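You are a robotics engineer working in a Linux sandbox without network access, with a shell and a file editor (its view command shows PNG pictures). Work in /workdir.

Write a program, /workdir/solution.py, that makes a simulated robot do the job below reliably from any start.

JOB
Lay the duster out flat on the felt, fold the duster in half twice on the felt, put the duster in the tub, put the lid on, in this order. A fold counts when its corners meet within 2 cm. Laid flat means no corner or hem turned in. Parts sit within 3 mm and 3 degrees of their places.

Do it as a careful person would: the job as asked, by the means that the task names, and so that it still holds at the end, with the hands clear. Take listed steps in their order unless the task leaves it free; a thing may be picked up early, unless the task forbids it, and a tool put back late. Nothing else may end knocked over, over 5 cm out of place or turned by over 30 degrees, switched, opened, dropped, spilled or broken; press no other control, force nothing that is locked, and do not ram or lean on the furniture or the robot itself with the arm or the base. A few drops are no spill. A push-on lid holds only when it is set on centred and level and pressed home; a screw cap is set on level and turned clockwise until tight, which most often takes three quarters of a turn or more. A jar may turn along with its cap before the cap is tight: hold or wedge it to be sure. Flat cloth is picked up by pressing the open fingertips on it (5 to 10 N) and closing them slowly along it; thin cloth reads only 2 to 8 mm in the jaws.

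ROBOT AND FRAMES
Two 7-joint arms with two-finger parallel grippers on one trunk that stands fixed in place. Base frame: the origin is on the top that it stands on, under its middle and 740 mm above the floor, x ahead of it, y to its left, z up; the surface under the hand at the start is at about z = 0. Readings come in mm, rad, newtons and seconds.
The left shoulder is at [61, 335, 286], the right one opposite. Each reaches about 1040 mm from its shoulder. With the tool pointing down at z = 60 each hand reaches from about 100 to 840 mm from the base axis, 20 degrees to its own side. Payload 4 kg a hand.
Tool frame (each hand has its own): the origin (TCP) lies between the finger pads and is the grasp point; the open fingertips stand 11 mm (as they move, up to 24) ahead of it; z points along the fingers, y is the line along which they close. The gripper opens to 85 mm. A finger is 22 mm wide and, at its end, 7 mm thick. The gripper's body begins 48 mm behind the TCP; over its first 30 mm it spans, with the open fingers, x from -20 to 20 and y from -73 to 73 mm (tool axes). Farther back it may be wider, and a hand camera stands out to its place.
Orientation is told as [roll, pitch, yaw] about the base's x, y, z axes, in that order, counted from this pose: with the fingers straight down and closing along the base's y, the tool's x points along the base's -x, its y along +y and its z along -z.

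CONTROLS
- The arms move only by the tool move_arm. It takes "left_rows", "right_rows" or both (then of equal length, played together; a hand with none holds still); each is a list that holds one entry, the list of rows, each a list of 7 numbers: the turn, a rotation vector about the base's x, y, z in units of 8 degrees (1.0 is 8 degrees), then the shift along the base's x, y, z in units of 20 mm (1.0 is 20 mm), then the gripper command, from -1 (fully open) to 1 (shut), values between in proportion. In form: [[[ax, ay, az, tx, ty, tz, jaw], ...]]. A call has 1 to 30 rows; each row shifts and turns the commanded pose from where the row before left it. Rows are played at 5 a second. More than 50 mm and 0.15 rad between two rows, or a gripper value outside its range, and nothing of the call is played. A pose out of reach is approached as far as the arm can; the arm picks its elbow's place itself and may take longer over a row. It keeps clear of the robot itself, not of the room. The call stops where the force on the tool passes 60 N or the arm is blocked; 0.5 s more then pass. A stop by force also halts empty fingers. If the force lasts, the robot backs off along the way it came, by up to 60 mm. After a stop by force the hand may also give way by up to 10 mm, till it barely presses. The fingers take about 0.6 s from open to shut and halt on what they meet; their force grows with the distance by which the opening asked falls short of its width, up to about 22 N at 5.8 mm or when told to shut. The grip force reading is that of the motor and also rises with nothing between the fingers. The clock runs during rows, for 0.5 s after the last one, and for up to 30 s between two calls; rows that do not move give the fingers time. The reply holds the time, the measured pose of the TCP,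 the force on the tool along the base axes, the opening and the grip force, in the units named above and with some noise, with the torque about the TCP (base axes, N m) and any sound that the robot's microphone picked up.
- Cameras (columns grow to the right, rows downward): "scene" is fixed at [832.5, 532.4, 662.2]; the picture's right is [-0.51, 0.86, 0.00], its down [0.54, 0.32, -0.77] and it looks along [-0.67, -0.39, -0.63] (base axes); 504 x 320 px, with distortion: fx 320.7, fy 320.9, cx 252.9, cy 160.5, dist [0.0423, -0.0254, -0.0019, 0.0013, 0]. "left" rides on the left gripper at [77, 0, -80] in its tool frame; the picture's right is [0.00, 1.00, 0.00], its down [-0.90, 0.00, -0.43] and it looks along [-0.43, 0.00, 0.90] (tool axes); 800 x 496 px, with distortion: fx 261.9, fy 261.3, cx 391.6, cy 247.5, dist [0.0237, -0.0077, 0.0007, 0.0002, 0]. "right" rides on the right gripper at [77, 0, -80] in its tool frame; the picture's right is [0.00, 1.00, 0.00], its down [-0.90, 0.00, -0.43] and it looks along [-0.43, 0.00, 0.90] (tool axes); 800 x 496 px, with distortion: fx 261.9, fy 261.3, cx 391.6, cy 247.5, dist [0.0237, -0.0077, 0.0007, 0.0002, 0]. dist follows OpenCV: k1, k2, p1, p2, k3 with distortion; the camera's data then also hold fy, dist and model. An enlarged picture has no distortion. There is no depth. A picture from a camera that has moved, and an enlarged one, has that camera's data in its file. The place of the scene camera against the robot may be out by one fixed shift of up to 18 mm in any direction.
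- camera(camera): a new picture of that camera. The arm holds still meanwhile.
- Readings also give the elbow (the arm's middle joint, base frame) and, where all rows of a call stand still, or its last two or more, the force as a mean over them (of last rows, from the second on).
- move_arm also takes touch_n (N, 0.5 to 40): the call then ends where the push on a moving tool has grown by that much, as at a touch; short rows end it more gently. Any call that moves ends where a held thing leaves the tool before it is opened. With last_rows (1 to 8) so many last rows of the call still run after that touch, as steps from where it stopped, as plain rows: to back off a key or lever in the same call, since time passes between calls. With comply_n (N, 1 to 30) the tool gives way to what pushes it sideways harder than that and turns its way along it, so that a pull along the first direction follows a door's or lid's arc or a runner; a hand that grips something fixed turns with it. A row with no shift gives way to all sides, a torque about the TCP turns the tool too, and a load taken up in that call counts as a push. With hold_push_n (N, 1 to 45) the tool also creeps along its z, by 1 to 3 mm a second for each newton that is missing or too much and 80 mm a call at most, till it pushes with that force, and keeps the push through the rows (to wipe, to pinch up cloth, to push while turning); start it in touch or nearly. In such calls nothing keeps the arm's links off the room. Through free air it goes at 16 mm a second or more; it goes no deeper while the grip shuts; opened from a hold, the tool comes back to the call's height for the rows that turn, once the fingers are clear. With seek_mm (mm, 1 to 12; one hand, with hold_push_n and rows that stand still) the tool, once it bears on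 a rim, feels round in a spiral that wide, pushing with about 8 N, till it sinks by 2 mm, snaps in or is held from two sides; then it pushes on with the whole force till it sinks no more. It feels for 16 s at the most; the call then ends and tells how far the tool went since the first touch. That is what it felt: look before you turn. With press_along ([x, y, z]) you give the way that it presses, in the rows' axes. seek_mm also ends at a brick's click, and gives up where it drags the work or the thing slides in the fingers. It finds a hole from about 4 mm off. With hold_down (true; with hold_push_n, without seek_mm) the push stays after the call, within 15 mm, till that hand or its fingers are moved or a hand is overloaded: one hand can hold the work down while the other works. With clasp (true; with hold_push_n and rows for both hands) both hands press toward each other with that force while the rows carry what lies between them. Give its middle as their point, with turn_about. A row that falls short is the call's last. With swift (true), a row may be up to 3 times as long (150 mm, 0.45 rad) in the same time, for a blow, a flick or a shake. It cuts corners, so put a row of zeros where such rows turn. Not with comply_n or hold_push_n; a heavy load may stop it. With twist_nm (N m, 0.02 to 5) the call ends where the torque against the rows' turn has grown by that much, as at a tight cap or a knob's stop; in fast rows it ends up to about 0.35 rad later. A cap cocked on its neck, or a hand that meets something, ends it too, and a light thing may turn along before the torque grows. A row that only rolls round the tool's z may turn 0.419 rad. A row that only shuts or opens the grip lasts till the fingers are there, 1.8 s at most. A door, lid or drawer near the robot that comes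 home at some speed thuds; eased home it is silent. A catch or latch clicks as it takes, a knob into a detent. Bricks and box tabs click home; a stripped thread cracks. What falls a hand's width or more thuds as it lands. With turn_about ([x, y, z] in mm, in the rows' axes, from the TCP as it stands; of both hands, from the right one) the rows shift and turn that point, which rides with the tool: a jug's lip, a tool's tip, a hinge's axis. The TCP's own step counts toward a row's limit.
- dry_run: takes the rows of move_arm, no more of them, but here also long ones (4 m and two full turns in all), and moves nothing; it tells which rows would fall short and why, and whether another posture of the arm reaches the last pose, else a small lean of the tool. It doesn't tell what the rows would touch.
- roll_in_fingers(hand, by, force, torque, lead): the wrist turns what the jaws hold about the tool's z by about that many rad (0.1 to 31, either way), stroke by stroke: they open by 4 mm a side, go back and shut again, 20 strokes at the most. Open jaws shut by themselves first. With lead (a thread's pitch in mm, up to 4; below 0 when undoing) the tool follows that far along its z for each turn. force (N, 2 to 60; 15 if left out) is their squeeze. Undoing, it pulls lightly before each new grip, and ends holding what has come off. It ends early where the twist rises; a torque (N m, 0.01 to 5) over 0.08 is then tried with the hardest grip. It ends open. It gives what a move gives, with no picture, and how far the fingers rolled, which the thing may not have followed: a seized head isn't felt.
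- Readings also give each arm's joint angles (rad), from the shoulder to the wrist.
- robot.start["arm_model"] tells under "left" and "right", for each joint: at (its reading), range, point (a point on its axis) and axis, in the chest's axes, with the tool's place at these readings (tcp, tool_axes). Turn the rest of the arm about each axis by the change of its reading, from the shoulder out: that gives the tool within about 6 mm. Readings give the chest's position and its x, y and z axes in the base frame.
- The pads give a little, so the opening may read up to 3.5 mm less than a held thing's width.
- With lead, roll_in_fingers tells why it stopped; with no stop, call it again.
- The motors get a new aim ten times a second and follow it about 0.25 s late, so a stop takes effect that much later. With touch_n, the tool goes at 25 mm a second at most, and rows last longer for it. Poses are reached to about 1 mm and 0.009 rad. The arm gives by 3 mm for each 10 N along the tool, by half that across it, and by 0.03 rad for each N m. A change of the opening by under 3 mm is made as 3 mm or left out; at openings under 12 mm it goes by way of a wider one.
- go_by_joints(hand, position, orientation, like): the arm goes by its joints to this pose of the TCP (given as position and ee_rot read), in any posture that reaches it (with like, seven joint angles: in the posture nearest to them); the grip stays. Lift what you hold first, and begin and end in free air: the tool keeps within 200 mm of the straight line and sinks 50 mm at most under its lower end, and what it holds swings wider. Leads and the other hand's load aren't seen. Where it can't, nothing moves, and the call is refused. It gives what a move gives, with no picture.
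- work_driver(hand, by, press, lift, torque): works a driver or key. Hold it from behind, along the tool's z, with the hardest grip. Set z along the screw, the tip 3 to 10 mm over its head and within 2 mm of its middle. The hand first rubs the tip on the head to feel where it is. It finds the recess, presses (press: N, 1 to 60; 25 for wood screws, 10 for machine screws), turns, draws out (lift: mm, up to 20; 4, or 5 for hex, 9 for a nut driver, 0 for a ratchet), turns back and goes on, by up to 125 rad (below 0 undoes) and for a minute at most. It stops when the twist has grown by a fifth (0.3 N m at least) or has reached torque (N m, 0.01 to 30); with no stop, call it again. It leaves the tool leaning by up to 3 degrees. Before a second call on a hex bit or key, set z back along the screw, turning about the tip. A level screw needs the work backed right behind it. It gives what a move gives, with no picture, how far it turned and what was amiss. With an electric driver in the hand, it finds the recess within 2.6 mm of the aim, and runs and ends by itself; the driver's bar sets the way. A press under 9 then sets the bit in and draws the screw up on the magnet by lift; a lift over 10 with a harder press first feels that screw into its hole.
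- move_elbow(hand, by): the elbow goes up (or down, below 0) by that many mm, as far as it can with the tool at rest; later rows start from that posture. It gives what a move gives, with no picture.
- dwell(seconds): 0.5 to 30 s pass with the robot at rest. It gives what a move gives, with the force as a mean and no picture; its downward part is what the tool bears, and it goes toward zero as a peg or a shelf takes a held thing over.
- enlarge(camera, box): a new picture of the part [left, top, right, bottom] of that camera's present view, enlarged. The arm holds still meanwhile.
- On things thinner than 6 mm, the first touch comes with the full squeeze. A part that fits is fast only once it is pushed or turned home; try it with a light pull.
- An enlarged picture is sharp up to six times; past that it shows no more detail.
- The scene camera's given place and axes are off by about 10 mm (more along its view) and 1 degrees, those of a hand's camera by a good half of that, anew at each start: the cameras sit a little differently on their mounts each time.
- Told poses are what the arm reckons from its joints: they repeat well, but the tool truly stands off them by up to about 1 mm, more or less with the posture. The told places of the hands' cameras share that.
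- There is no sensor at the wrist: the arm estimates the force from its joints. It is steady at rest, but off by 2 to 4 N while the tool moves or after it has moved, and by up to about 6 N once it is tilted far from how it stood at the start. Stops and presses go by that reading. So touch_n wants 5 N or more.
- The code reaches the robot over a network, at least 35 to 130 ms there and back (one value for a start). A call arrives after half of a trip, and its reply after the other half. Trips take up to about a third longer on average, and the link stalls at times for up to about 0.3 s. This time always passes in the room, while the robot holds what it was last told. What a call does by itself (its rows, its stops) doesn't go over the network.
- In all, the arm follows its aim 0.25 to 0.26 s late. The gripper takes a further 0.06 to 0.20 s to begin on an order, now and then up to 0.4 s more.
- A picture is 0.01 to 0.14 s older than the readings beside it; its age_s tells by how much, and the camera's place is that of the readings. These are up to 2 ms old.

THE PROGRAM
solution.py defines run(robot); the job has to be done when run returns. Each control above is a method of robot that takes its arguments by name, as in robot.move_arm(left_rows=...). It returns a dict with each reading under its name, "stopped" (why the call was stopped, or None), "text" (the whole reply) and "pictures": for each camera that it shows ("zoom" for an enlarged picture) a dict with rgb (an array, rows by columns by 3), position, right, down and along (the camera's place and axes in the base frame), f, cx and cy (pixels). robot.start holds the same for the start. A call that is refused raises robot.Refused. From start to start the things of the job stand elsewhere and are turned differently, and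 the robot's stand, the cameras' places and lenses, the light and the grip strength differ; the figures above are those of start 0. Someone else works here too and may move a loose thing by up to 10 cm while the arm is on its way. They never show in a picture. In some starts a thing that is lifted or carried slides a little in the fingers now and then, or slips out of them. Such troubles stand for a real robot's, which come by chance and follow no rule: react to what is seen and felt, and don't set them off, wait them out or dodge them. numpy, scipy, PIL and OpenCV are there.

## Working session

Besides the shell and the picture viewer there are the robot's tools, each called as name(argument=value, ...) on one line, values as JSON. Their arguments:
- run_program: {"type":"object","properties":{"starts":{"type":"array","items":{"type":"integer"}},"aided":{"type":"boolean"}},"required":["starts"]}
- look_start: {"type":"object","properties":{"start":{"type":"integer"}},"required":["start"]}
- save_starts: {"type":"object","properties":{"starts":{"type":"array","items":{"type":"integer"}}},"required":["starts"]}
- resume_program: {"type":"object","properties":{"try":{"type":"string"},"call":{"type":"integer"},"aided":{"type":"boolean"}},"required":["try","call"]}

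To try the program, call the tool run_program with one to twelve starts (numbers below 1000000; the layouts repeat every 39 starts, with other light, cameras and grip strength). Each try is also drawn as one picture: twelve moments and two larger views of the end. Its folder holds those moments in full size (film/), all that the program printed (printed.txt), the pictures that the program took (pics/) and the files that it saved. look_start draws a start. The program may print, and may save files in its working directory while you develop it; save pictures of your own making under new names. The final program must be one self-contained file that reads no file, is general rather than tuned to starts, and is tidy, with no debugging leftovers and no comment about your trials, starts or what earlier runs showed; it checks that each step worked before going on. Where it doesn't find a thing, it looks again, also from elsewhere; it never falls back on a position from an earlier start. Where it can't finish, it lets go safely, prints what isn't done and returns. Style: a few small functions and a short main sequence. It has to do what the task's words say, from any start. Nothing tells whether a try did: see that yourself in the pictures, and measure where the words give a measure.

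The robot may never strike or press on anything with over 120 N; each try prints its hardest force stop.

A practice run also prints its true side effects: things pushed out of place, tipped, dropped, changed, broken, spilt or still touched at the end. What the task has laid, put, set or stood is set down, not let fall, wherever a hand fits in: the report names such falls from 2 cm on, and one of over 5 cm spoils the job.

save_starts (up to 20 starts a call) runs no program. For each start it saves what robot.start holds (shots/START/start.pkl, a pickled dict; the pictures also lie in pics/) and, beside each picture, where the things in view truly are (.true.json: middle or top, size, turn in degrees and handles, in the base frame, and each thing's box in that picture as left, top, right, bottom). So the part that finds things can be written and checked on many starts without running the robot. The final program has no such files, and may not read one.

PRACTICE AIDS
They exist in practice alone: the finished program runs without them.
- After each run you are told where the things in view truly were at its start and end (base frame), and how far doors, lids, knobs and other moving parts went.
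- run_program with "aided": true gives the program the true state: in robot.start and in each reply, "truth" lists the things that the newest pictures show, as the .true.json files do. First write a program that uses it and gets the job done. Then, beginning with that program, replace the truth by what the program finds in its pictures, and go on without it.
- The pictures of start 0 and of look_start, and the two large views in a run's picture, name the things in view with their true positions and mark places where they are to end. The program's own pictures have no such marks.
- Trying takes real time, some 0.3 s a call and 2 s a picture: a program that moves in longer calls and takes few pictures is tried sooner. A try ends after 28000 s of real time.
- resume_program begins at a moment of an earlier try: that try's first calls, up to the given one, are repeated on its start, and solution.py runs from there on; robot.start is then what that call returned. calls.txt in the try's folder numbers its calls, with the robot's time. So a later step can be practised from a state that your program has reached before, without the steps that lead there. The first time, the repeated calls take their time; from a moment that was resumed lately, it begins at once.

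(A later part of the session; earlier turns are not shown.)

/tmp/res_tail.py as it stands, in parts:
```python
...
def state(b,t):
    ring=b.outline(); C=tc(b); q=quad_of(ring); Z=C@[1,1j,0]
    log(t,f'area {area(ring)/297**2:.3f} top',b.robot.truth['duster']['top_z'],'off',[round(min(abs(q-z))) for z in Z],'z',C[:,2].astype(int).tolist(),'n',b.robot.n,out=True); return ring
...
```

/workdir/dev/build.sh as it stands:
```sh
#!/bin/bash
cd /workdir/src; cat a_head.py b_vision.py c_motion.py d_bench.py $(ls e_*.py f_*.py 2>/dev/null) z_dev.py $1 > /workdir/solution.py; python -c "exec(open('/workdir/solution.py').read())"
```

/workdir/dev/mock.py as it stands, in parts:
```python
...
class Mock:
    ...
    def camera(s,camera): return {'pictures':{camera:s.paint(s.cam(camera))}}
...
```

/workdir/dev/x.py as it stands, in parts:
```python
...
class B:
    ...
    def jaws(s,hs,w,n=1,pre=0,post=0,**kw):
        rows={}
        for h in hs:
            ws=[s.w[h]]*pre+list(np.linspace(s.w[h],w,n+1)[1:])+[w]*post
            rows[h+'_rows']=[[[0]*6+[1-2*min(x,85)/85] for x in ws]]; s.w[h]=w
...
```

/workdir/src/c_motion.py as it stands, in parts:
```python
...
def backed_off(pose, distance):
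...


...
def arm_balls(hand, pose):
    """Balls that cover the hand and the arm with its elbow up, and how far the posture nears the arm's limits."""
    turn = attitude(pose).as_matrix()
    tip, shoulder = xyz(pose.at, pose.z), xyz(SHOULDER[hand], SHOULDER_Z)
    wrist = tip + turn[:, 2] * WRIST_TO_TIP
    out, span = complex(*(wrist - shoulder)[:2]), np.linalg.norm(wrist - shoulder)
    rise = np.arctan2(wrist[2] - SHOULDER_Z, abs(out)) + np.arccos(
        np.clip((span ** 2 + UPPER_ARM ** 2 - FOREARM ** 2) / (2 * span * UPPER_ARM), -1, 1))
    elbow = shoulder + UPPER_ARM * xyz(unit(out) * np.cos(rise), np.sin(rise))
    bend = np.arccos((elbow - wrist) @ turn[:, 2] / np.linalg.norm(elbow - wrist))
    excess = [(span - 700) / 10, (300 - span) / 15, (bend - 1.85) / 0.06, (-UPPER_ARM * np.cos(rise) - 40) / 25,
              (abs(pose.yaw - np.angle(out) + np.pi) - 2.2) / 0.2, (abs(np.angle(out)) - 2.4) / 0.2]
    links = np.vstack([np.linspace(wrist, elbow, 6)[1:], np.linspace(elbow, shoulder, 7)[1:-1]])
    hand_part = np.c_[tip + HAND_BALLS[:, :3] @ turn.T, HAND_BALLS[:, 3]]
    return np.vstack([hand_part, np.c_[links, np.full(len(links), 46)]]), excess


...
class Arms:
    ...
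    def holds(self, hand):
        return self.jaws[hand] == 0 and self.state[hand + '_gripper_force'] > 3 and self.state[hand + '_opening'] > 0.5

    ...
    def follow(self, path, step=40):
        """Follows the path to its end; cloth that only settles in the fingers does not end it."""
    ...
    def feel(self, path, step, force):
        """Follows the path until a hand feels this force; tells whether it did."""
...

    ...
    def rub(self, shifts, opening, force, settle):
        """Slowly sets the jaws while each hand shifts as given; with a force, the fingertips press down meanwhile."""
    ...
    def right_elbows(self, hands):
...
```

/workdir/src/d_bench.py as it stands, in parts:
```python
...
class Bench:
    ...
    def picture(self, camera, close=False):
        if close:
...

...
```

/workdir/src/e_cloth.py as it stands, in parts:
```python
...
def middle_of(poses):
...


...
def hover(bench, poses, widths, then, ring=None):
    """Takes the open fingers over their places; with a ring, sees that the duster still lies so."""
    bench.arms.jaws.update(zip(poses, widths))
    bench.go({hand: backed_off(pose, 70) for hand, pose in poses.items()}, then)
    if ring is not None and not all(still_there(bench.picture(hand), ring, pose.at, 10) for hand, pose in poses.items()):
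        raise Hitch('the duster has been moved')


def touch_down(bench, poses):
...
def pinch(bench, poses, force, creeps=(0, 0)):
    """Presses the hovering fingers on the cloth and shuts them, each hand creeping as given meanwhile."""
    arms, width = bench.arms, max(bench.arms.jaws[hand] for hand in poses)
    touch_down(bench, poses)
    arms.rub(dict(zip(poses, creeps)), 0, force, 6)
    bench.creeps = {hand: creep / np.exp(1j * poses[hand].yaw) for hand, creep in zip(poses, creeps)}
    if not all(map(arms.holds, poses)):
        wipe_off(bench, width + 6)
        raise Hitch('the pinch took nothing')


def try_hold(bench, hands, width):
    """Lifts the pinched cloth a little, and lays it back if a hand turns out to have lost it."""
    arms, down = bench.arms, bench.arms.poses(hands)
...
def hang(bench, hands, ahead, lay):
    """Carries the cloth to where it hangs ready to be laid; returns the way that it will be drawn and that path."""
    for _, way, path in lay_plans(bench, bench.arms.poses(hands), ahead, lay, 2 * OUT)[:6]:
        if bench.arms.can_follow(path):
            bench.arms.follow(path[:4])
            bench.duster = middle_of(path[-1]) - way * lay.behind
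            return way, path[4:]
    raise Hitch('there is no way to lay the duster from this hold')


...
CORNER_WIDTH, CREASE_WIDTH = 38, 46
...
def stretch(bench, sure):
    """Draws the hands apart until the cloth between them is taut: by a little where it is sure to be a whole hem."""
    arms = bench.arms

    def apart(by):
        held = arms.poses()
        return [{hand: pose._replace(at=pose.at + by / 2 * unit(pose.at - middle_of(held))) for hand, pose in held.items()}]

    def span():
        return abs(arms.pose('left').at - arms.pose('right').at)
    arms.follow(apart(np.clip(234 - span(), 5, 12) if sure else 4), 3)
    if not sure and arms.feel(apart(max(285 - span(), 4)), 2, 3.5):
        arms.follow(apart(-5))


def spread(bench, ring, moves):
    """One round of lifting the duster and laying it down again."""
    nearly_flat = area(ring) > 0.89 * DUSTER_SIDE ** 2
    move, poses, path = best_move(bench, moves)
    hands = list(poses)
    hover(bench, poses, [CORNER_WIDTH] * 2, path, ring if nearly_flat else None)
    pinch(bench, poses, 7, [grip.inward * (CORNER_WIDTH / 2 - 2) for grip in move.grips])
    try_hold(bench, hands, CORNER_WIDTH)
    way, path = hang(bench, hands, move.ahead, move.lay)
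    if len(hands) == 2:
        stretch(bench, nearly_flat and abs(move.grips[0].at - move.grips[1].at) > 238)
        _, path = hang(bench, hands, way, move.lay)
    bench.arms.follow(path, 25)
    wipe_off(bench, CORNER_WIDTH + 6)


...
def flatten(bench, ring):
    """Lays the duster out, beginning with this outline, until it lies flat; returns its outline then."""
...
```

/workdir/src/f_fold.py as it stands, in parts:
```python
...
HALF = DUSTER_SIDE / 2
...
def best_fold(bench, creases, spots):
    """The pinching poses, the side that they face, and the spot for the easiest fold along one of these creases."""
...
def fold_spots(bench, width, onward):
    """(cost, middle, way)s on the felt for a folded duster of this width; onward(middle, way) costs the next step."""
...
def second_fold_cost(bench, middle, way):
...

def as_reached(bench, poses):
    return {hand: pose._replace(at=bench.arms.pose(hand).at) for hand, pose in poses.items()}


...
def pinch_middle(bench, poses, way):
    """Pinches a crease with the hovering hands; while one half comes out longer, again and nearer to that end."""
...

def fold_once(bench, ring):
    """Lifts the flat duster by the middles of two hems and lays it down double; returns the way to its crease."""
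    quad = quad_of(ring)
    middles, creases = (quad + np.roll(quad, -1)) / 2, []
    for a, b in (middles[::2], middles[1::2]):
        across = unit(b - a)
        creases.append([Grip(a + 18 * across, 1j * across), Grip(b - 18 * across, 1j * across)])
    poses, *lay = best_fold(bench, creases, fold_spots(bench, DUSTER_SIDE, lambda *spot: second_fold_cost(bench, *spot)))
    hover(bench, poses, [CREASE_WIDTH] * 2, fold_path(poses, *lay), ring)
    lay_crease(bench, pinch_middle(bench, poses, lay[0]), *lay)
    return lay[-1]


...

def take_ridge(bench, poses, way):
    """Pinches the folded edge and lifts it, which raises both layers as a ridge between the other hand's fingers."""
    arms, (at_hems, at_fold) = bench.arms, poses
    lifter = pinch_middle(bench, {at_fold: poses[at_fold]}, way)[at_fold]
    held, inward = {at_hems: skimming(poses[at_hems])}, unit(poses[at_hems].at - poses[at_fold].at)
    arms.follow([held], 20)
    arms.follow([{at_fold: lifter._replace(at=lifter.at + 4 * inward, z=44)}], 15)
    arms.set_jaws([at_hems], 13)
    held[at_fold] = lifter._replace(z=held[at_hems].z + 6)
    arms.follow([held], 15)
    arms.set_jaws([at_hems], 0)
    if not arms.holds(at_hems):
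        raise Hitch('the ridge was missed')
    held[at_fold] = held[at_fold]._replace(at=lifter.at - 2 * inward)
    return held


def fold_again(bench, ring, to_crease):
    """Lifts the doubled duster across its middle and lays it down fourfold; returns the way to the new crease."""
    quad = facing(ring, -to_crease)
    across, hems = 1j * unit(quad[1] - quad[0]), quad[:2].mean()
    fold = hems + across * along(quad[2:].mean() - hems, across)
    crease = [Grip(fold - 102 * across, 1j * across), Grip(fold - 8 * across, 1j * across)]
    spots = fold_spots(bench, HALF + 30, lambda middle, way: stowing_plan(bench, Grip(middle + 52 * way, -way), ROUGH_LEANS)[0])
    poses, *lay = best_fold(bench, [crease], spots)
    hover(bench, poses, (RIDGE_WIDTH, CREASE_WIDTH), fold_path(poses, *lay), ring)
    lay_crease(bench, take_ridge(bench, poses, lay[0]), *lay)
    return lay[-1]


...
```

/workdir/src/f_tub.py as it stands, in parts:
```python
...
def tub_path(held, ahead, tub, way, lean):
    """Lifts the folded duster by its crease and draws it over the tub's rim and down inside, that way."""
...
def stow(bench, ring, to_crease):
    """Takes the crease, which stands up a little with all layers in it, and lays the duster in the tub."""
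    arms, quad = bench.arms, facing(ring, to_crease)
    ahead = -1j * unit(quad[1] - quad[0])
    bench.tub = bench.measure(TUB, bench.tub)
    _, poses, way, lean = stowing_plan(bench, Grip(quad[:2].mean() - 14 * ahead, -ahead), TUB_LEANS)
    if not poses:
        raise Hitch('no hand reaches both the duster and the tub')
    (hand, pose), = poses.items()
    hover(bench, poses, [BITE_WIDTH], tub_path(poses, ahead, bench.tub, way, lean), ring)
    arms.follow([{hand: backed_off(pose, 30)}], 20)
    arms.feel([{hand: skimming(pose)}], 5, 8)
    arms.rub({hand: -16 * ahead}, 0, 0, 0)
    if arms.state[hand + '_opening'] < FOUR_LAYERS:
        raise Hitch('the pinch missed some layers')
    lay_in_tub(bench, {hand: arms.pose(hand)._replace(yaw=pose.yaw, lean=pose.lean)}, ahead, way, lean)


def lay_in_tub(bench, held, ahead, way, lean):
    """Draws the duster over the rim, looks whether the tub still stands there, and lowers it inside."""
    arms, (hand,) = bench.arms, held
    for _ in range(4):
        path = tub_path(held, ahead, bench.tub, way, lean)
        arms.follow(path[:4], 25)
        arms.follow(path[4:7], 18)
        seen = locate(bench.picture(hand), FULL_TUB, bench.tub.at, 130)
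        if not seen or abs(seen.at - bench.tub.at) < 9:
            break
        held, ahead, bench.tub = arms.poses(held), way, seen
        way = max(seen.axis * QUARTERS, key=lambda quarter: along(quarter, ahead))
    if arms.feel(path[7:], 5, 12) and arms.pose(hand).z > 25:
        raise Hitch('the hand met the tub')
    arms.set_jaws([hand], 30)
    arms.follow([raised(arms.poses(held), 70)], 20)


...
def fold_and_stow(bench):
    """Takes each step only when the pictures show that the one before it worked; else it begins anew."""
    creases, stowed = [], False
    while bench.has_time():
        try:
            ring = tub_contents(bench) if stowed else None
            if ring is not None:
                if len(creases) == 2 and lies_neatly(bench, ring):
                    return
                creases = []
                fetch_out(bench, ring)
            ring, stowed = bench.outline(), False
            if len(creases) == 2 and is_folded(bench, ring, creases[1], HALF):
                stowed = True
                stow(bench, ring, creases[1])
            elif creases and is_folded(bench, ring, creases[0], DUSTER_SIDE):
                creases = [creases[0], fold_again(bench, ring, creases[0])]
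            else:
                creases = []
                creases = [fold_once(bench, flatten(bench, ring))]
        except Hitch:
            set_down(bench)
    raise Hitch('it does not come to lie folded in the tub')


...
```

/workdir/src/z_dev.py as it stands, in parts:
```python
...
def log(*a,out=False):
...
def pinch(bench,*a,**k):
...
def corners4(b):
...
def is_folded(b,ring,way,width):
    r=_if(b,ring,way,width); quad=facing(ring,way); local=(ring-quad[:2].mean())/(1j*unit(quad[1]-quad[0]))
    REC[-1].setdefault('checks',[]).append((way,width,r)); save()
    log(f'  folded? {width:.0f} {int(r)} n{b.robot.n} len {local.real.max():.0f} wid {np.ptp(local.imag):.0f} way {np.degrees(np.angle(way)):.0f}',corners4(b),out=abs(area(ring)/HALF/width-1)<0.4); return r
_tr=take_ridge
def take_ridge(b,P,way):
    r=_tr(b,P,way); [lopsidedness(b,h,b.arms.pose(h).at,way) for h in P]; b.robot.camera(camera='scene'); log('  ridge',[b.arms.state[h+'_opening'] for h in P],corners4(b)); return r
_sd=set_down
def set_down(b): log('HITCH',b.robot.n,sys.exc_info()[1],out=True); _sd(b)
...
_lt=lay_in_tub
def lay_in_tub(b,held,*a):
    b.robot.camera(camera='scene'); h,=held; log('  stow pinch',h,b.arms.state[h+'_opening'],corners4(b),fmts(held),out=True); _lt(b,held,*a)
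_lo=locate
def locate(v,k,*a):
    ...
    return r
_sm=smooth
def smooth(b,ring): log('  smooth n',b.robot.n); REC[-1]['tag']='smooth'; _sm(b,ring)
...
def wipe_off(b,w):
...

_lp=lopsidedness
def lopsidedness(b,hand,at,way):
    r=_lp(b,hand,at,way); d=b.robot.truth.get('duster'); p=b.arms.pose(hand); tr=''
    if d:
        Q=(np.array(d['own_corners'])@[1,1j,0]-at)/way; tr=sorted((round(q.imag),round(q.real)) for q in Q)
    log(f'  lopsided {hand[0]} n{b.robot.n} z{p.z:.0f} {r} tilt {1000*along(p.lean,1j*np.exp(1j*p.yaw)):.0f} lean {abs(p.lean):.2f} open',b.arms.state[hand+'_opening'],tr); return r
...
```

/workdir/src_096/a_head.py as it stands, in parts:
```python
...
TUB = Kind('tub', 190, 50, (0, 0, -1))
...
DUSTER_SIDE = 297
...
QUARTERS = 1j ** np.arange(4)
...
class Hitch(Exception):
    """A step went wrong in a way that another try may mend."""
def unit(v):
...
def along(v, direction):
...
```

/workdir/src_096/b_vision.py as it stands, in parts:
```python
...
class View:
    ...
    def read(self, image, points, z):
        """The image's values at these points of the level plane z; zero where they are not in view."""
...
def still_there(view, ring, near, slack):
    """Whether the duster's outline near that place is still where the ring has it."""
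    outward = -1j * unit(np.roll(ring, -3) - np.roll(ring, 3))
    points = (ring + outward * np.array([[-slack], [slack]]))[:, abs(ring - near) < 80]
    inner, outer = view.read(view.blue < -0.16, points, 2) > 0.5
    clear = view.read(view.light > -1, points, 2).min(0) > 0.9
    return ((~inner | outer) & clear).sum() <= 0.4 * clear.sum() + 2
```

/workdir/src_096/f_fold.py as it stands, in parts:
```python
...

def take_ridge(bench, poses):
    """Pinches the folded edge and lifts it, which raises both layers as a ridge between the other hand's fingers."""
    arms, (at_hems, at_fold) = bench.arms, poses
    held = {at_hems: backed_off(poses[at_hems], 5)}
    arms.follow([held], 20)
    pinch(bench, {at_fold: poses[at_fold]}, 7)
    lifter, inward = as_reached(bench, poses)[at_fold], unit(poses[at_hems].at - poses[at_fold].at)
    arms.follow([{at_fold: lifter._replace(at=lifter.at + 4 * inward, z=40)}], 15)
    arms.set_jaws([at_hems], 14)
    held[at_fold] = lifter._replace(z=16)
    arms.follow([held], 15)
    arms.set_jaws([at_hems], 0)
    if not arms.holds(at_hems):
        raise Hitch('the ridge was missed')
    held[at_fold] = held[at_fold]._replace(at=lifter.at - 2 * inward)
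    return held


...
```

View /workdir/view/m.png

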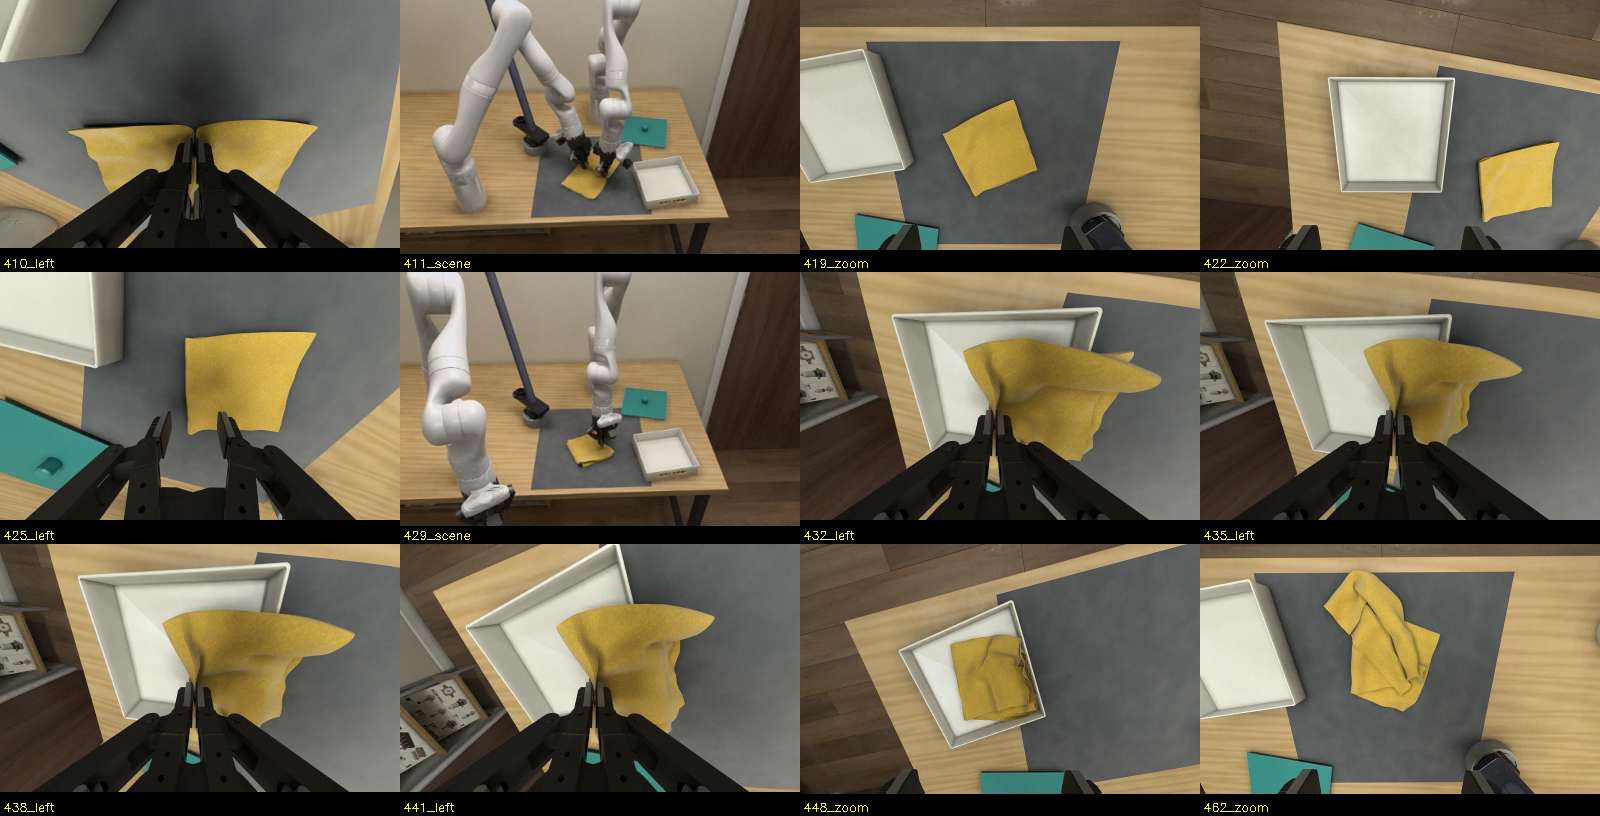

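```bash
cd /workdir; cp -r src src_097; python - <<'E'
import re
def sub(f,a,b,n=1):
    s=open('src/'+f).read(); assert s.count(a)>=1,(f,a); open('src/'+f,'w').write(s.replace(a,b) if n==0 else s.replace(a,b,n))
sub('c_motion.py',"self.jaws[hand] == 0 and self.state[hand + '_gripper_force'] > 3 and self.state","self.jaws[hand] == 0 and self.state")
sub('c_motion.py',"(300 - span) / 15","(320 - span) / 15")
sub('b_vision.py',"abs(ring - near) < 80]","abs(ring - near) < 170]")
sub('b_vision.py',"<= 0.4 * clear.sum() + 2","<= 0.3 * clear.sum() + 2")
sub('e_cloth.py',"""    if ring is not None and not all(still_there(bench.picture(hand), ring, pose.at, 10) for hand, pose in poses.items()):
        raise Hitch('the duster has been moved')
""","""    for hand, pose in poses.items() if ring is not None and bench.hitches < 2 else ():
        if not still_there(bench.picture(hand), ring, pose.at, 11 if hand in bench.mounts else 24):
            raise Hitch('the duster has been moved')
""")
sub('e_cloth.py',"""    arms.rub(dict(zip(poses, creeps)), 0, force, 6)
""","""    arms.rub(dict(zip(poses, creeps)), 0, force, 6)
    for (hand, pose), creep in zip(poses.items(), creeps):
        if creep and not arms.holds(hand):
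            deeper = {hand: pose._replace(at=pose.at + 12 * unit(creep))}
            arms.follow([{hand: backed_off(arms.pose(hand), 25)}], 20)
            arms.jaws[hand] = width
            touch_down(bench, deeper)
            arms.rub({hand: creep}, 0, force + 2, 6)
""")
sub('e_cloth.py','''"""Presses the hovering fingers on the cloth and shuts them, each hand creeping as given meanwhile."""''',
 '''"""Presses the hovering fingers on the cloth and shuts them, each hand creeping as given; a miss is tried farther in."""''')
sub('e_cloth.py',"""            bench.arms.follow(path[:4])
""","""            bench.arms.follow(path[:4])
            bench.arms.right_elbows(hands)
""")
sub('e_cloth.py',"""    bench.arms.follow(path, 25)
    wipe_off(bench, CORNER_WIDTH + 6)""","""    bench.arms.follow(path[:3], 25)
    bench.arms.right_elbows(hands)
    bench.arms.follow(path[3:], 25)
    wipe_off(bench, CORNER_WIDTH + 6)""")
sub('e_cloth.py',"max(285 - span(), 4)","max(266 - span(), 4)")
# folds
s=open('src/f_fold.py').read()
a=s.index('def lopsidedness'); b=s.index('def fold_once')
s=s[:a]+s[b:]
s=s.replace('''def as_reached(bench, poses):
    return {hand: pose._replace(at=bench.arms.pose(hand).at) for hand, pose in poses.items()}
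''','''def pinch_crease(bench, poses):
    pinch(bench, poses, 9)
    return {hand: pose._replace(at=bench.arms.pose(hand).at) for hand, pose in poses.items()}


def shifted(poses, by):
    return {hand: pose._replace(at=pose.at + by) for hand, pose in poses.items()}
''')
s=s.replace('''    poses, *lay = best_fold(bench, creases, fold_spots(bench, DUSTER_SIDE, lambda *spot: second_fold_cost(bench, *spot)))
''','''    poses, *lay = best_fold(bench, creases, fold_spots(bench, DUSTER_SIDE, lambda *spot: second_fold_cost(bench, *spot)))
    poses = shifted(poses, -4.5 * lay[0])  # the half that comes to lie on top reaches farther
''')
s=s.replace("pinch_middle(bench, poses, lay[0])","pinch_crease(bench, poses)")
s=s.replace("def take_ridge(bench, poses, way):","def take_ridge(bench, poses):").replace("pinch_middle(bench, {at_fold: poses[at_fold]}, way)","pinch_crease(bench, {at_fold: poses[at_fold]})")
s=s.replace('''    poses, *lay = best_fold(bench, [crease], spots)
''','''    poses, *lay = best_fold(bench, [crease], spots)
    poses = shifted(poses, -2 * lay[0])
''').replace("take_ridge(bench, poses, lay[0])","take_ridge(bench, poses)")
open('src/f_fold.py','w').write(s)
# tub
s=open('src/f_tub.py').read()
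a=s.index('def lay_in_tub'); b=s.index('    if arms.feel(path[7:]')
s=s[:a]+'''def lay_in_tub(bench, held, ahead, way, lean):
    """Hangs the duster before the tub, looks whether that still stands there, and draws it over the rim and down inside."""
    arms, (hand,) = bench.arms, held
    for _ in range(3):
        path = tub_path(held, ahead, bench.tub, way, lean)
        arms.follow(path[:4], 25)
        seen = locate(bench.picture(hand), TUB, bench.tub.at, 130)
        if not seen or abs(seen.at - bench.tub.at) < 22:
            break
        held, ahead, bench.tub = arms.poses(held), way, seen
        way = max(seen.axis * QUARTERS, key=lambda quarter: along(quarter, ahead))
    arms.follow(path[4:7], 18)
'''+s[b:]
s=s.replace("arms.rub({hand: -16 * ahead}, 0, 0, 0)","arms.rub({hand: -16 * ahead}, 0, 4 * bench.hitches, 4 * bench.hitches)")
s=s.replace('''            if len(creases) == 2 and is_folded(bench, ring, creases[1], HALF):''','''            if bench.hitches > 2:
                creases = []
            if len(creases) == 2 and is_folded(bench, ring, creases[1], HALF):''')
s=s.replace('''                creases = [fold_once(bench, flatten(bench, ring))]
''','''                creases = [fold_once(bench, flatten(bench, ring))]
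            bench.hitches = 0
''')
open('src/f_tub.py','w').write(s)
s=open('src/z_dev.py').read()
s=s[:s.index('_lp=lopsidedness')]+'''
def relq(b,at,way):
    d=b.robot.truth.get('duster')
    if d: Q=(np.array(d['own_corners'])@[1,1j,0]-at)/way; return sorted((round(q.imag),round(q.real)) for q in Q)
_lc=lay_crease
def lay_crease(b,held,ahead,middle,way):
    b.robot.camera(camera='scene'); log('  crease n',b.robot.n,[(h[0],b.arms.state[h+'_opening'],round(abs(p.lean),2)) for h,p in held.items()],relq(b,middle_of(held),ahead),f'turn {np.angle(way/ahead):.2f}',out=True); _lc(b,held,ahead,middle,way)
LIMIT=900
'''
a=s.index('_tr=take_ridge'); b=s.index('_sd=set_down'); s=s[:a]+s[b:]
a=s.index('_lo=locate'); b=s.index('_sm=smooth'); s=s[:a]+s[b:]
s=s.replace("corners4(b),out=abs","corners4(b),relq(b,ring.mean(),way),out=abs")
open('src/z_dev.py','w').write(s)
E
bash dev/build.sh; N=8 timeout 500 python dev/mock.py 2 5 2>&1 | tail -12
```

```text
== start 2
[26]   crease n 80 [('l', 4.5, (0.0)), ('r', 4.5, (0.0))] None turn -0.52
[27]   folded? 297 0 n88 len 295 wid 148 way 105 None None
[33] EXC SystemError('enough') [('run', 1509), ('fold_and_stow', 1383), ('flatten', 1077), ('has_time', 483), ('g', 1532), ('dwell', 33)]
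[33] end t 240.0 calls 149 [(0.18), (0.4), (0.97), (0.99), (1.0), (0.49), (0.25), (0.25)]
== start 5
[61]   crease n 80 [('r', 4.5, (0.0)), ('l', 4.5, (0.24))] None turn -0.52
[61]   folded? 297 0 n88 len 297 wid 148 way 15 None None
[65] EXC SystemError('enough') [('run', 1509), ('fold_and_stow', 1383), ('flatten', 1077), ('has_time', 483), ('g', 1532), ('dwell', 33)]
[65] end t 240.0 calls 149 [(0.18), (0.4), (0.97), (0.99), (1.0), (0.49), (0.25), (0.25), (0.19), (0.4), (0.98), (1.0), (0.99), (0.49), (0.24), (0.25)]
```

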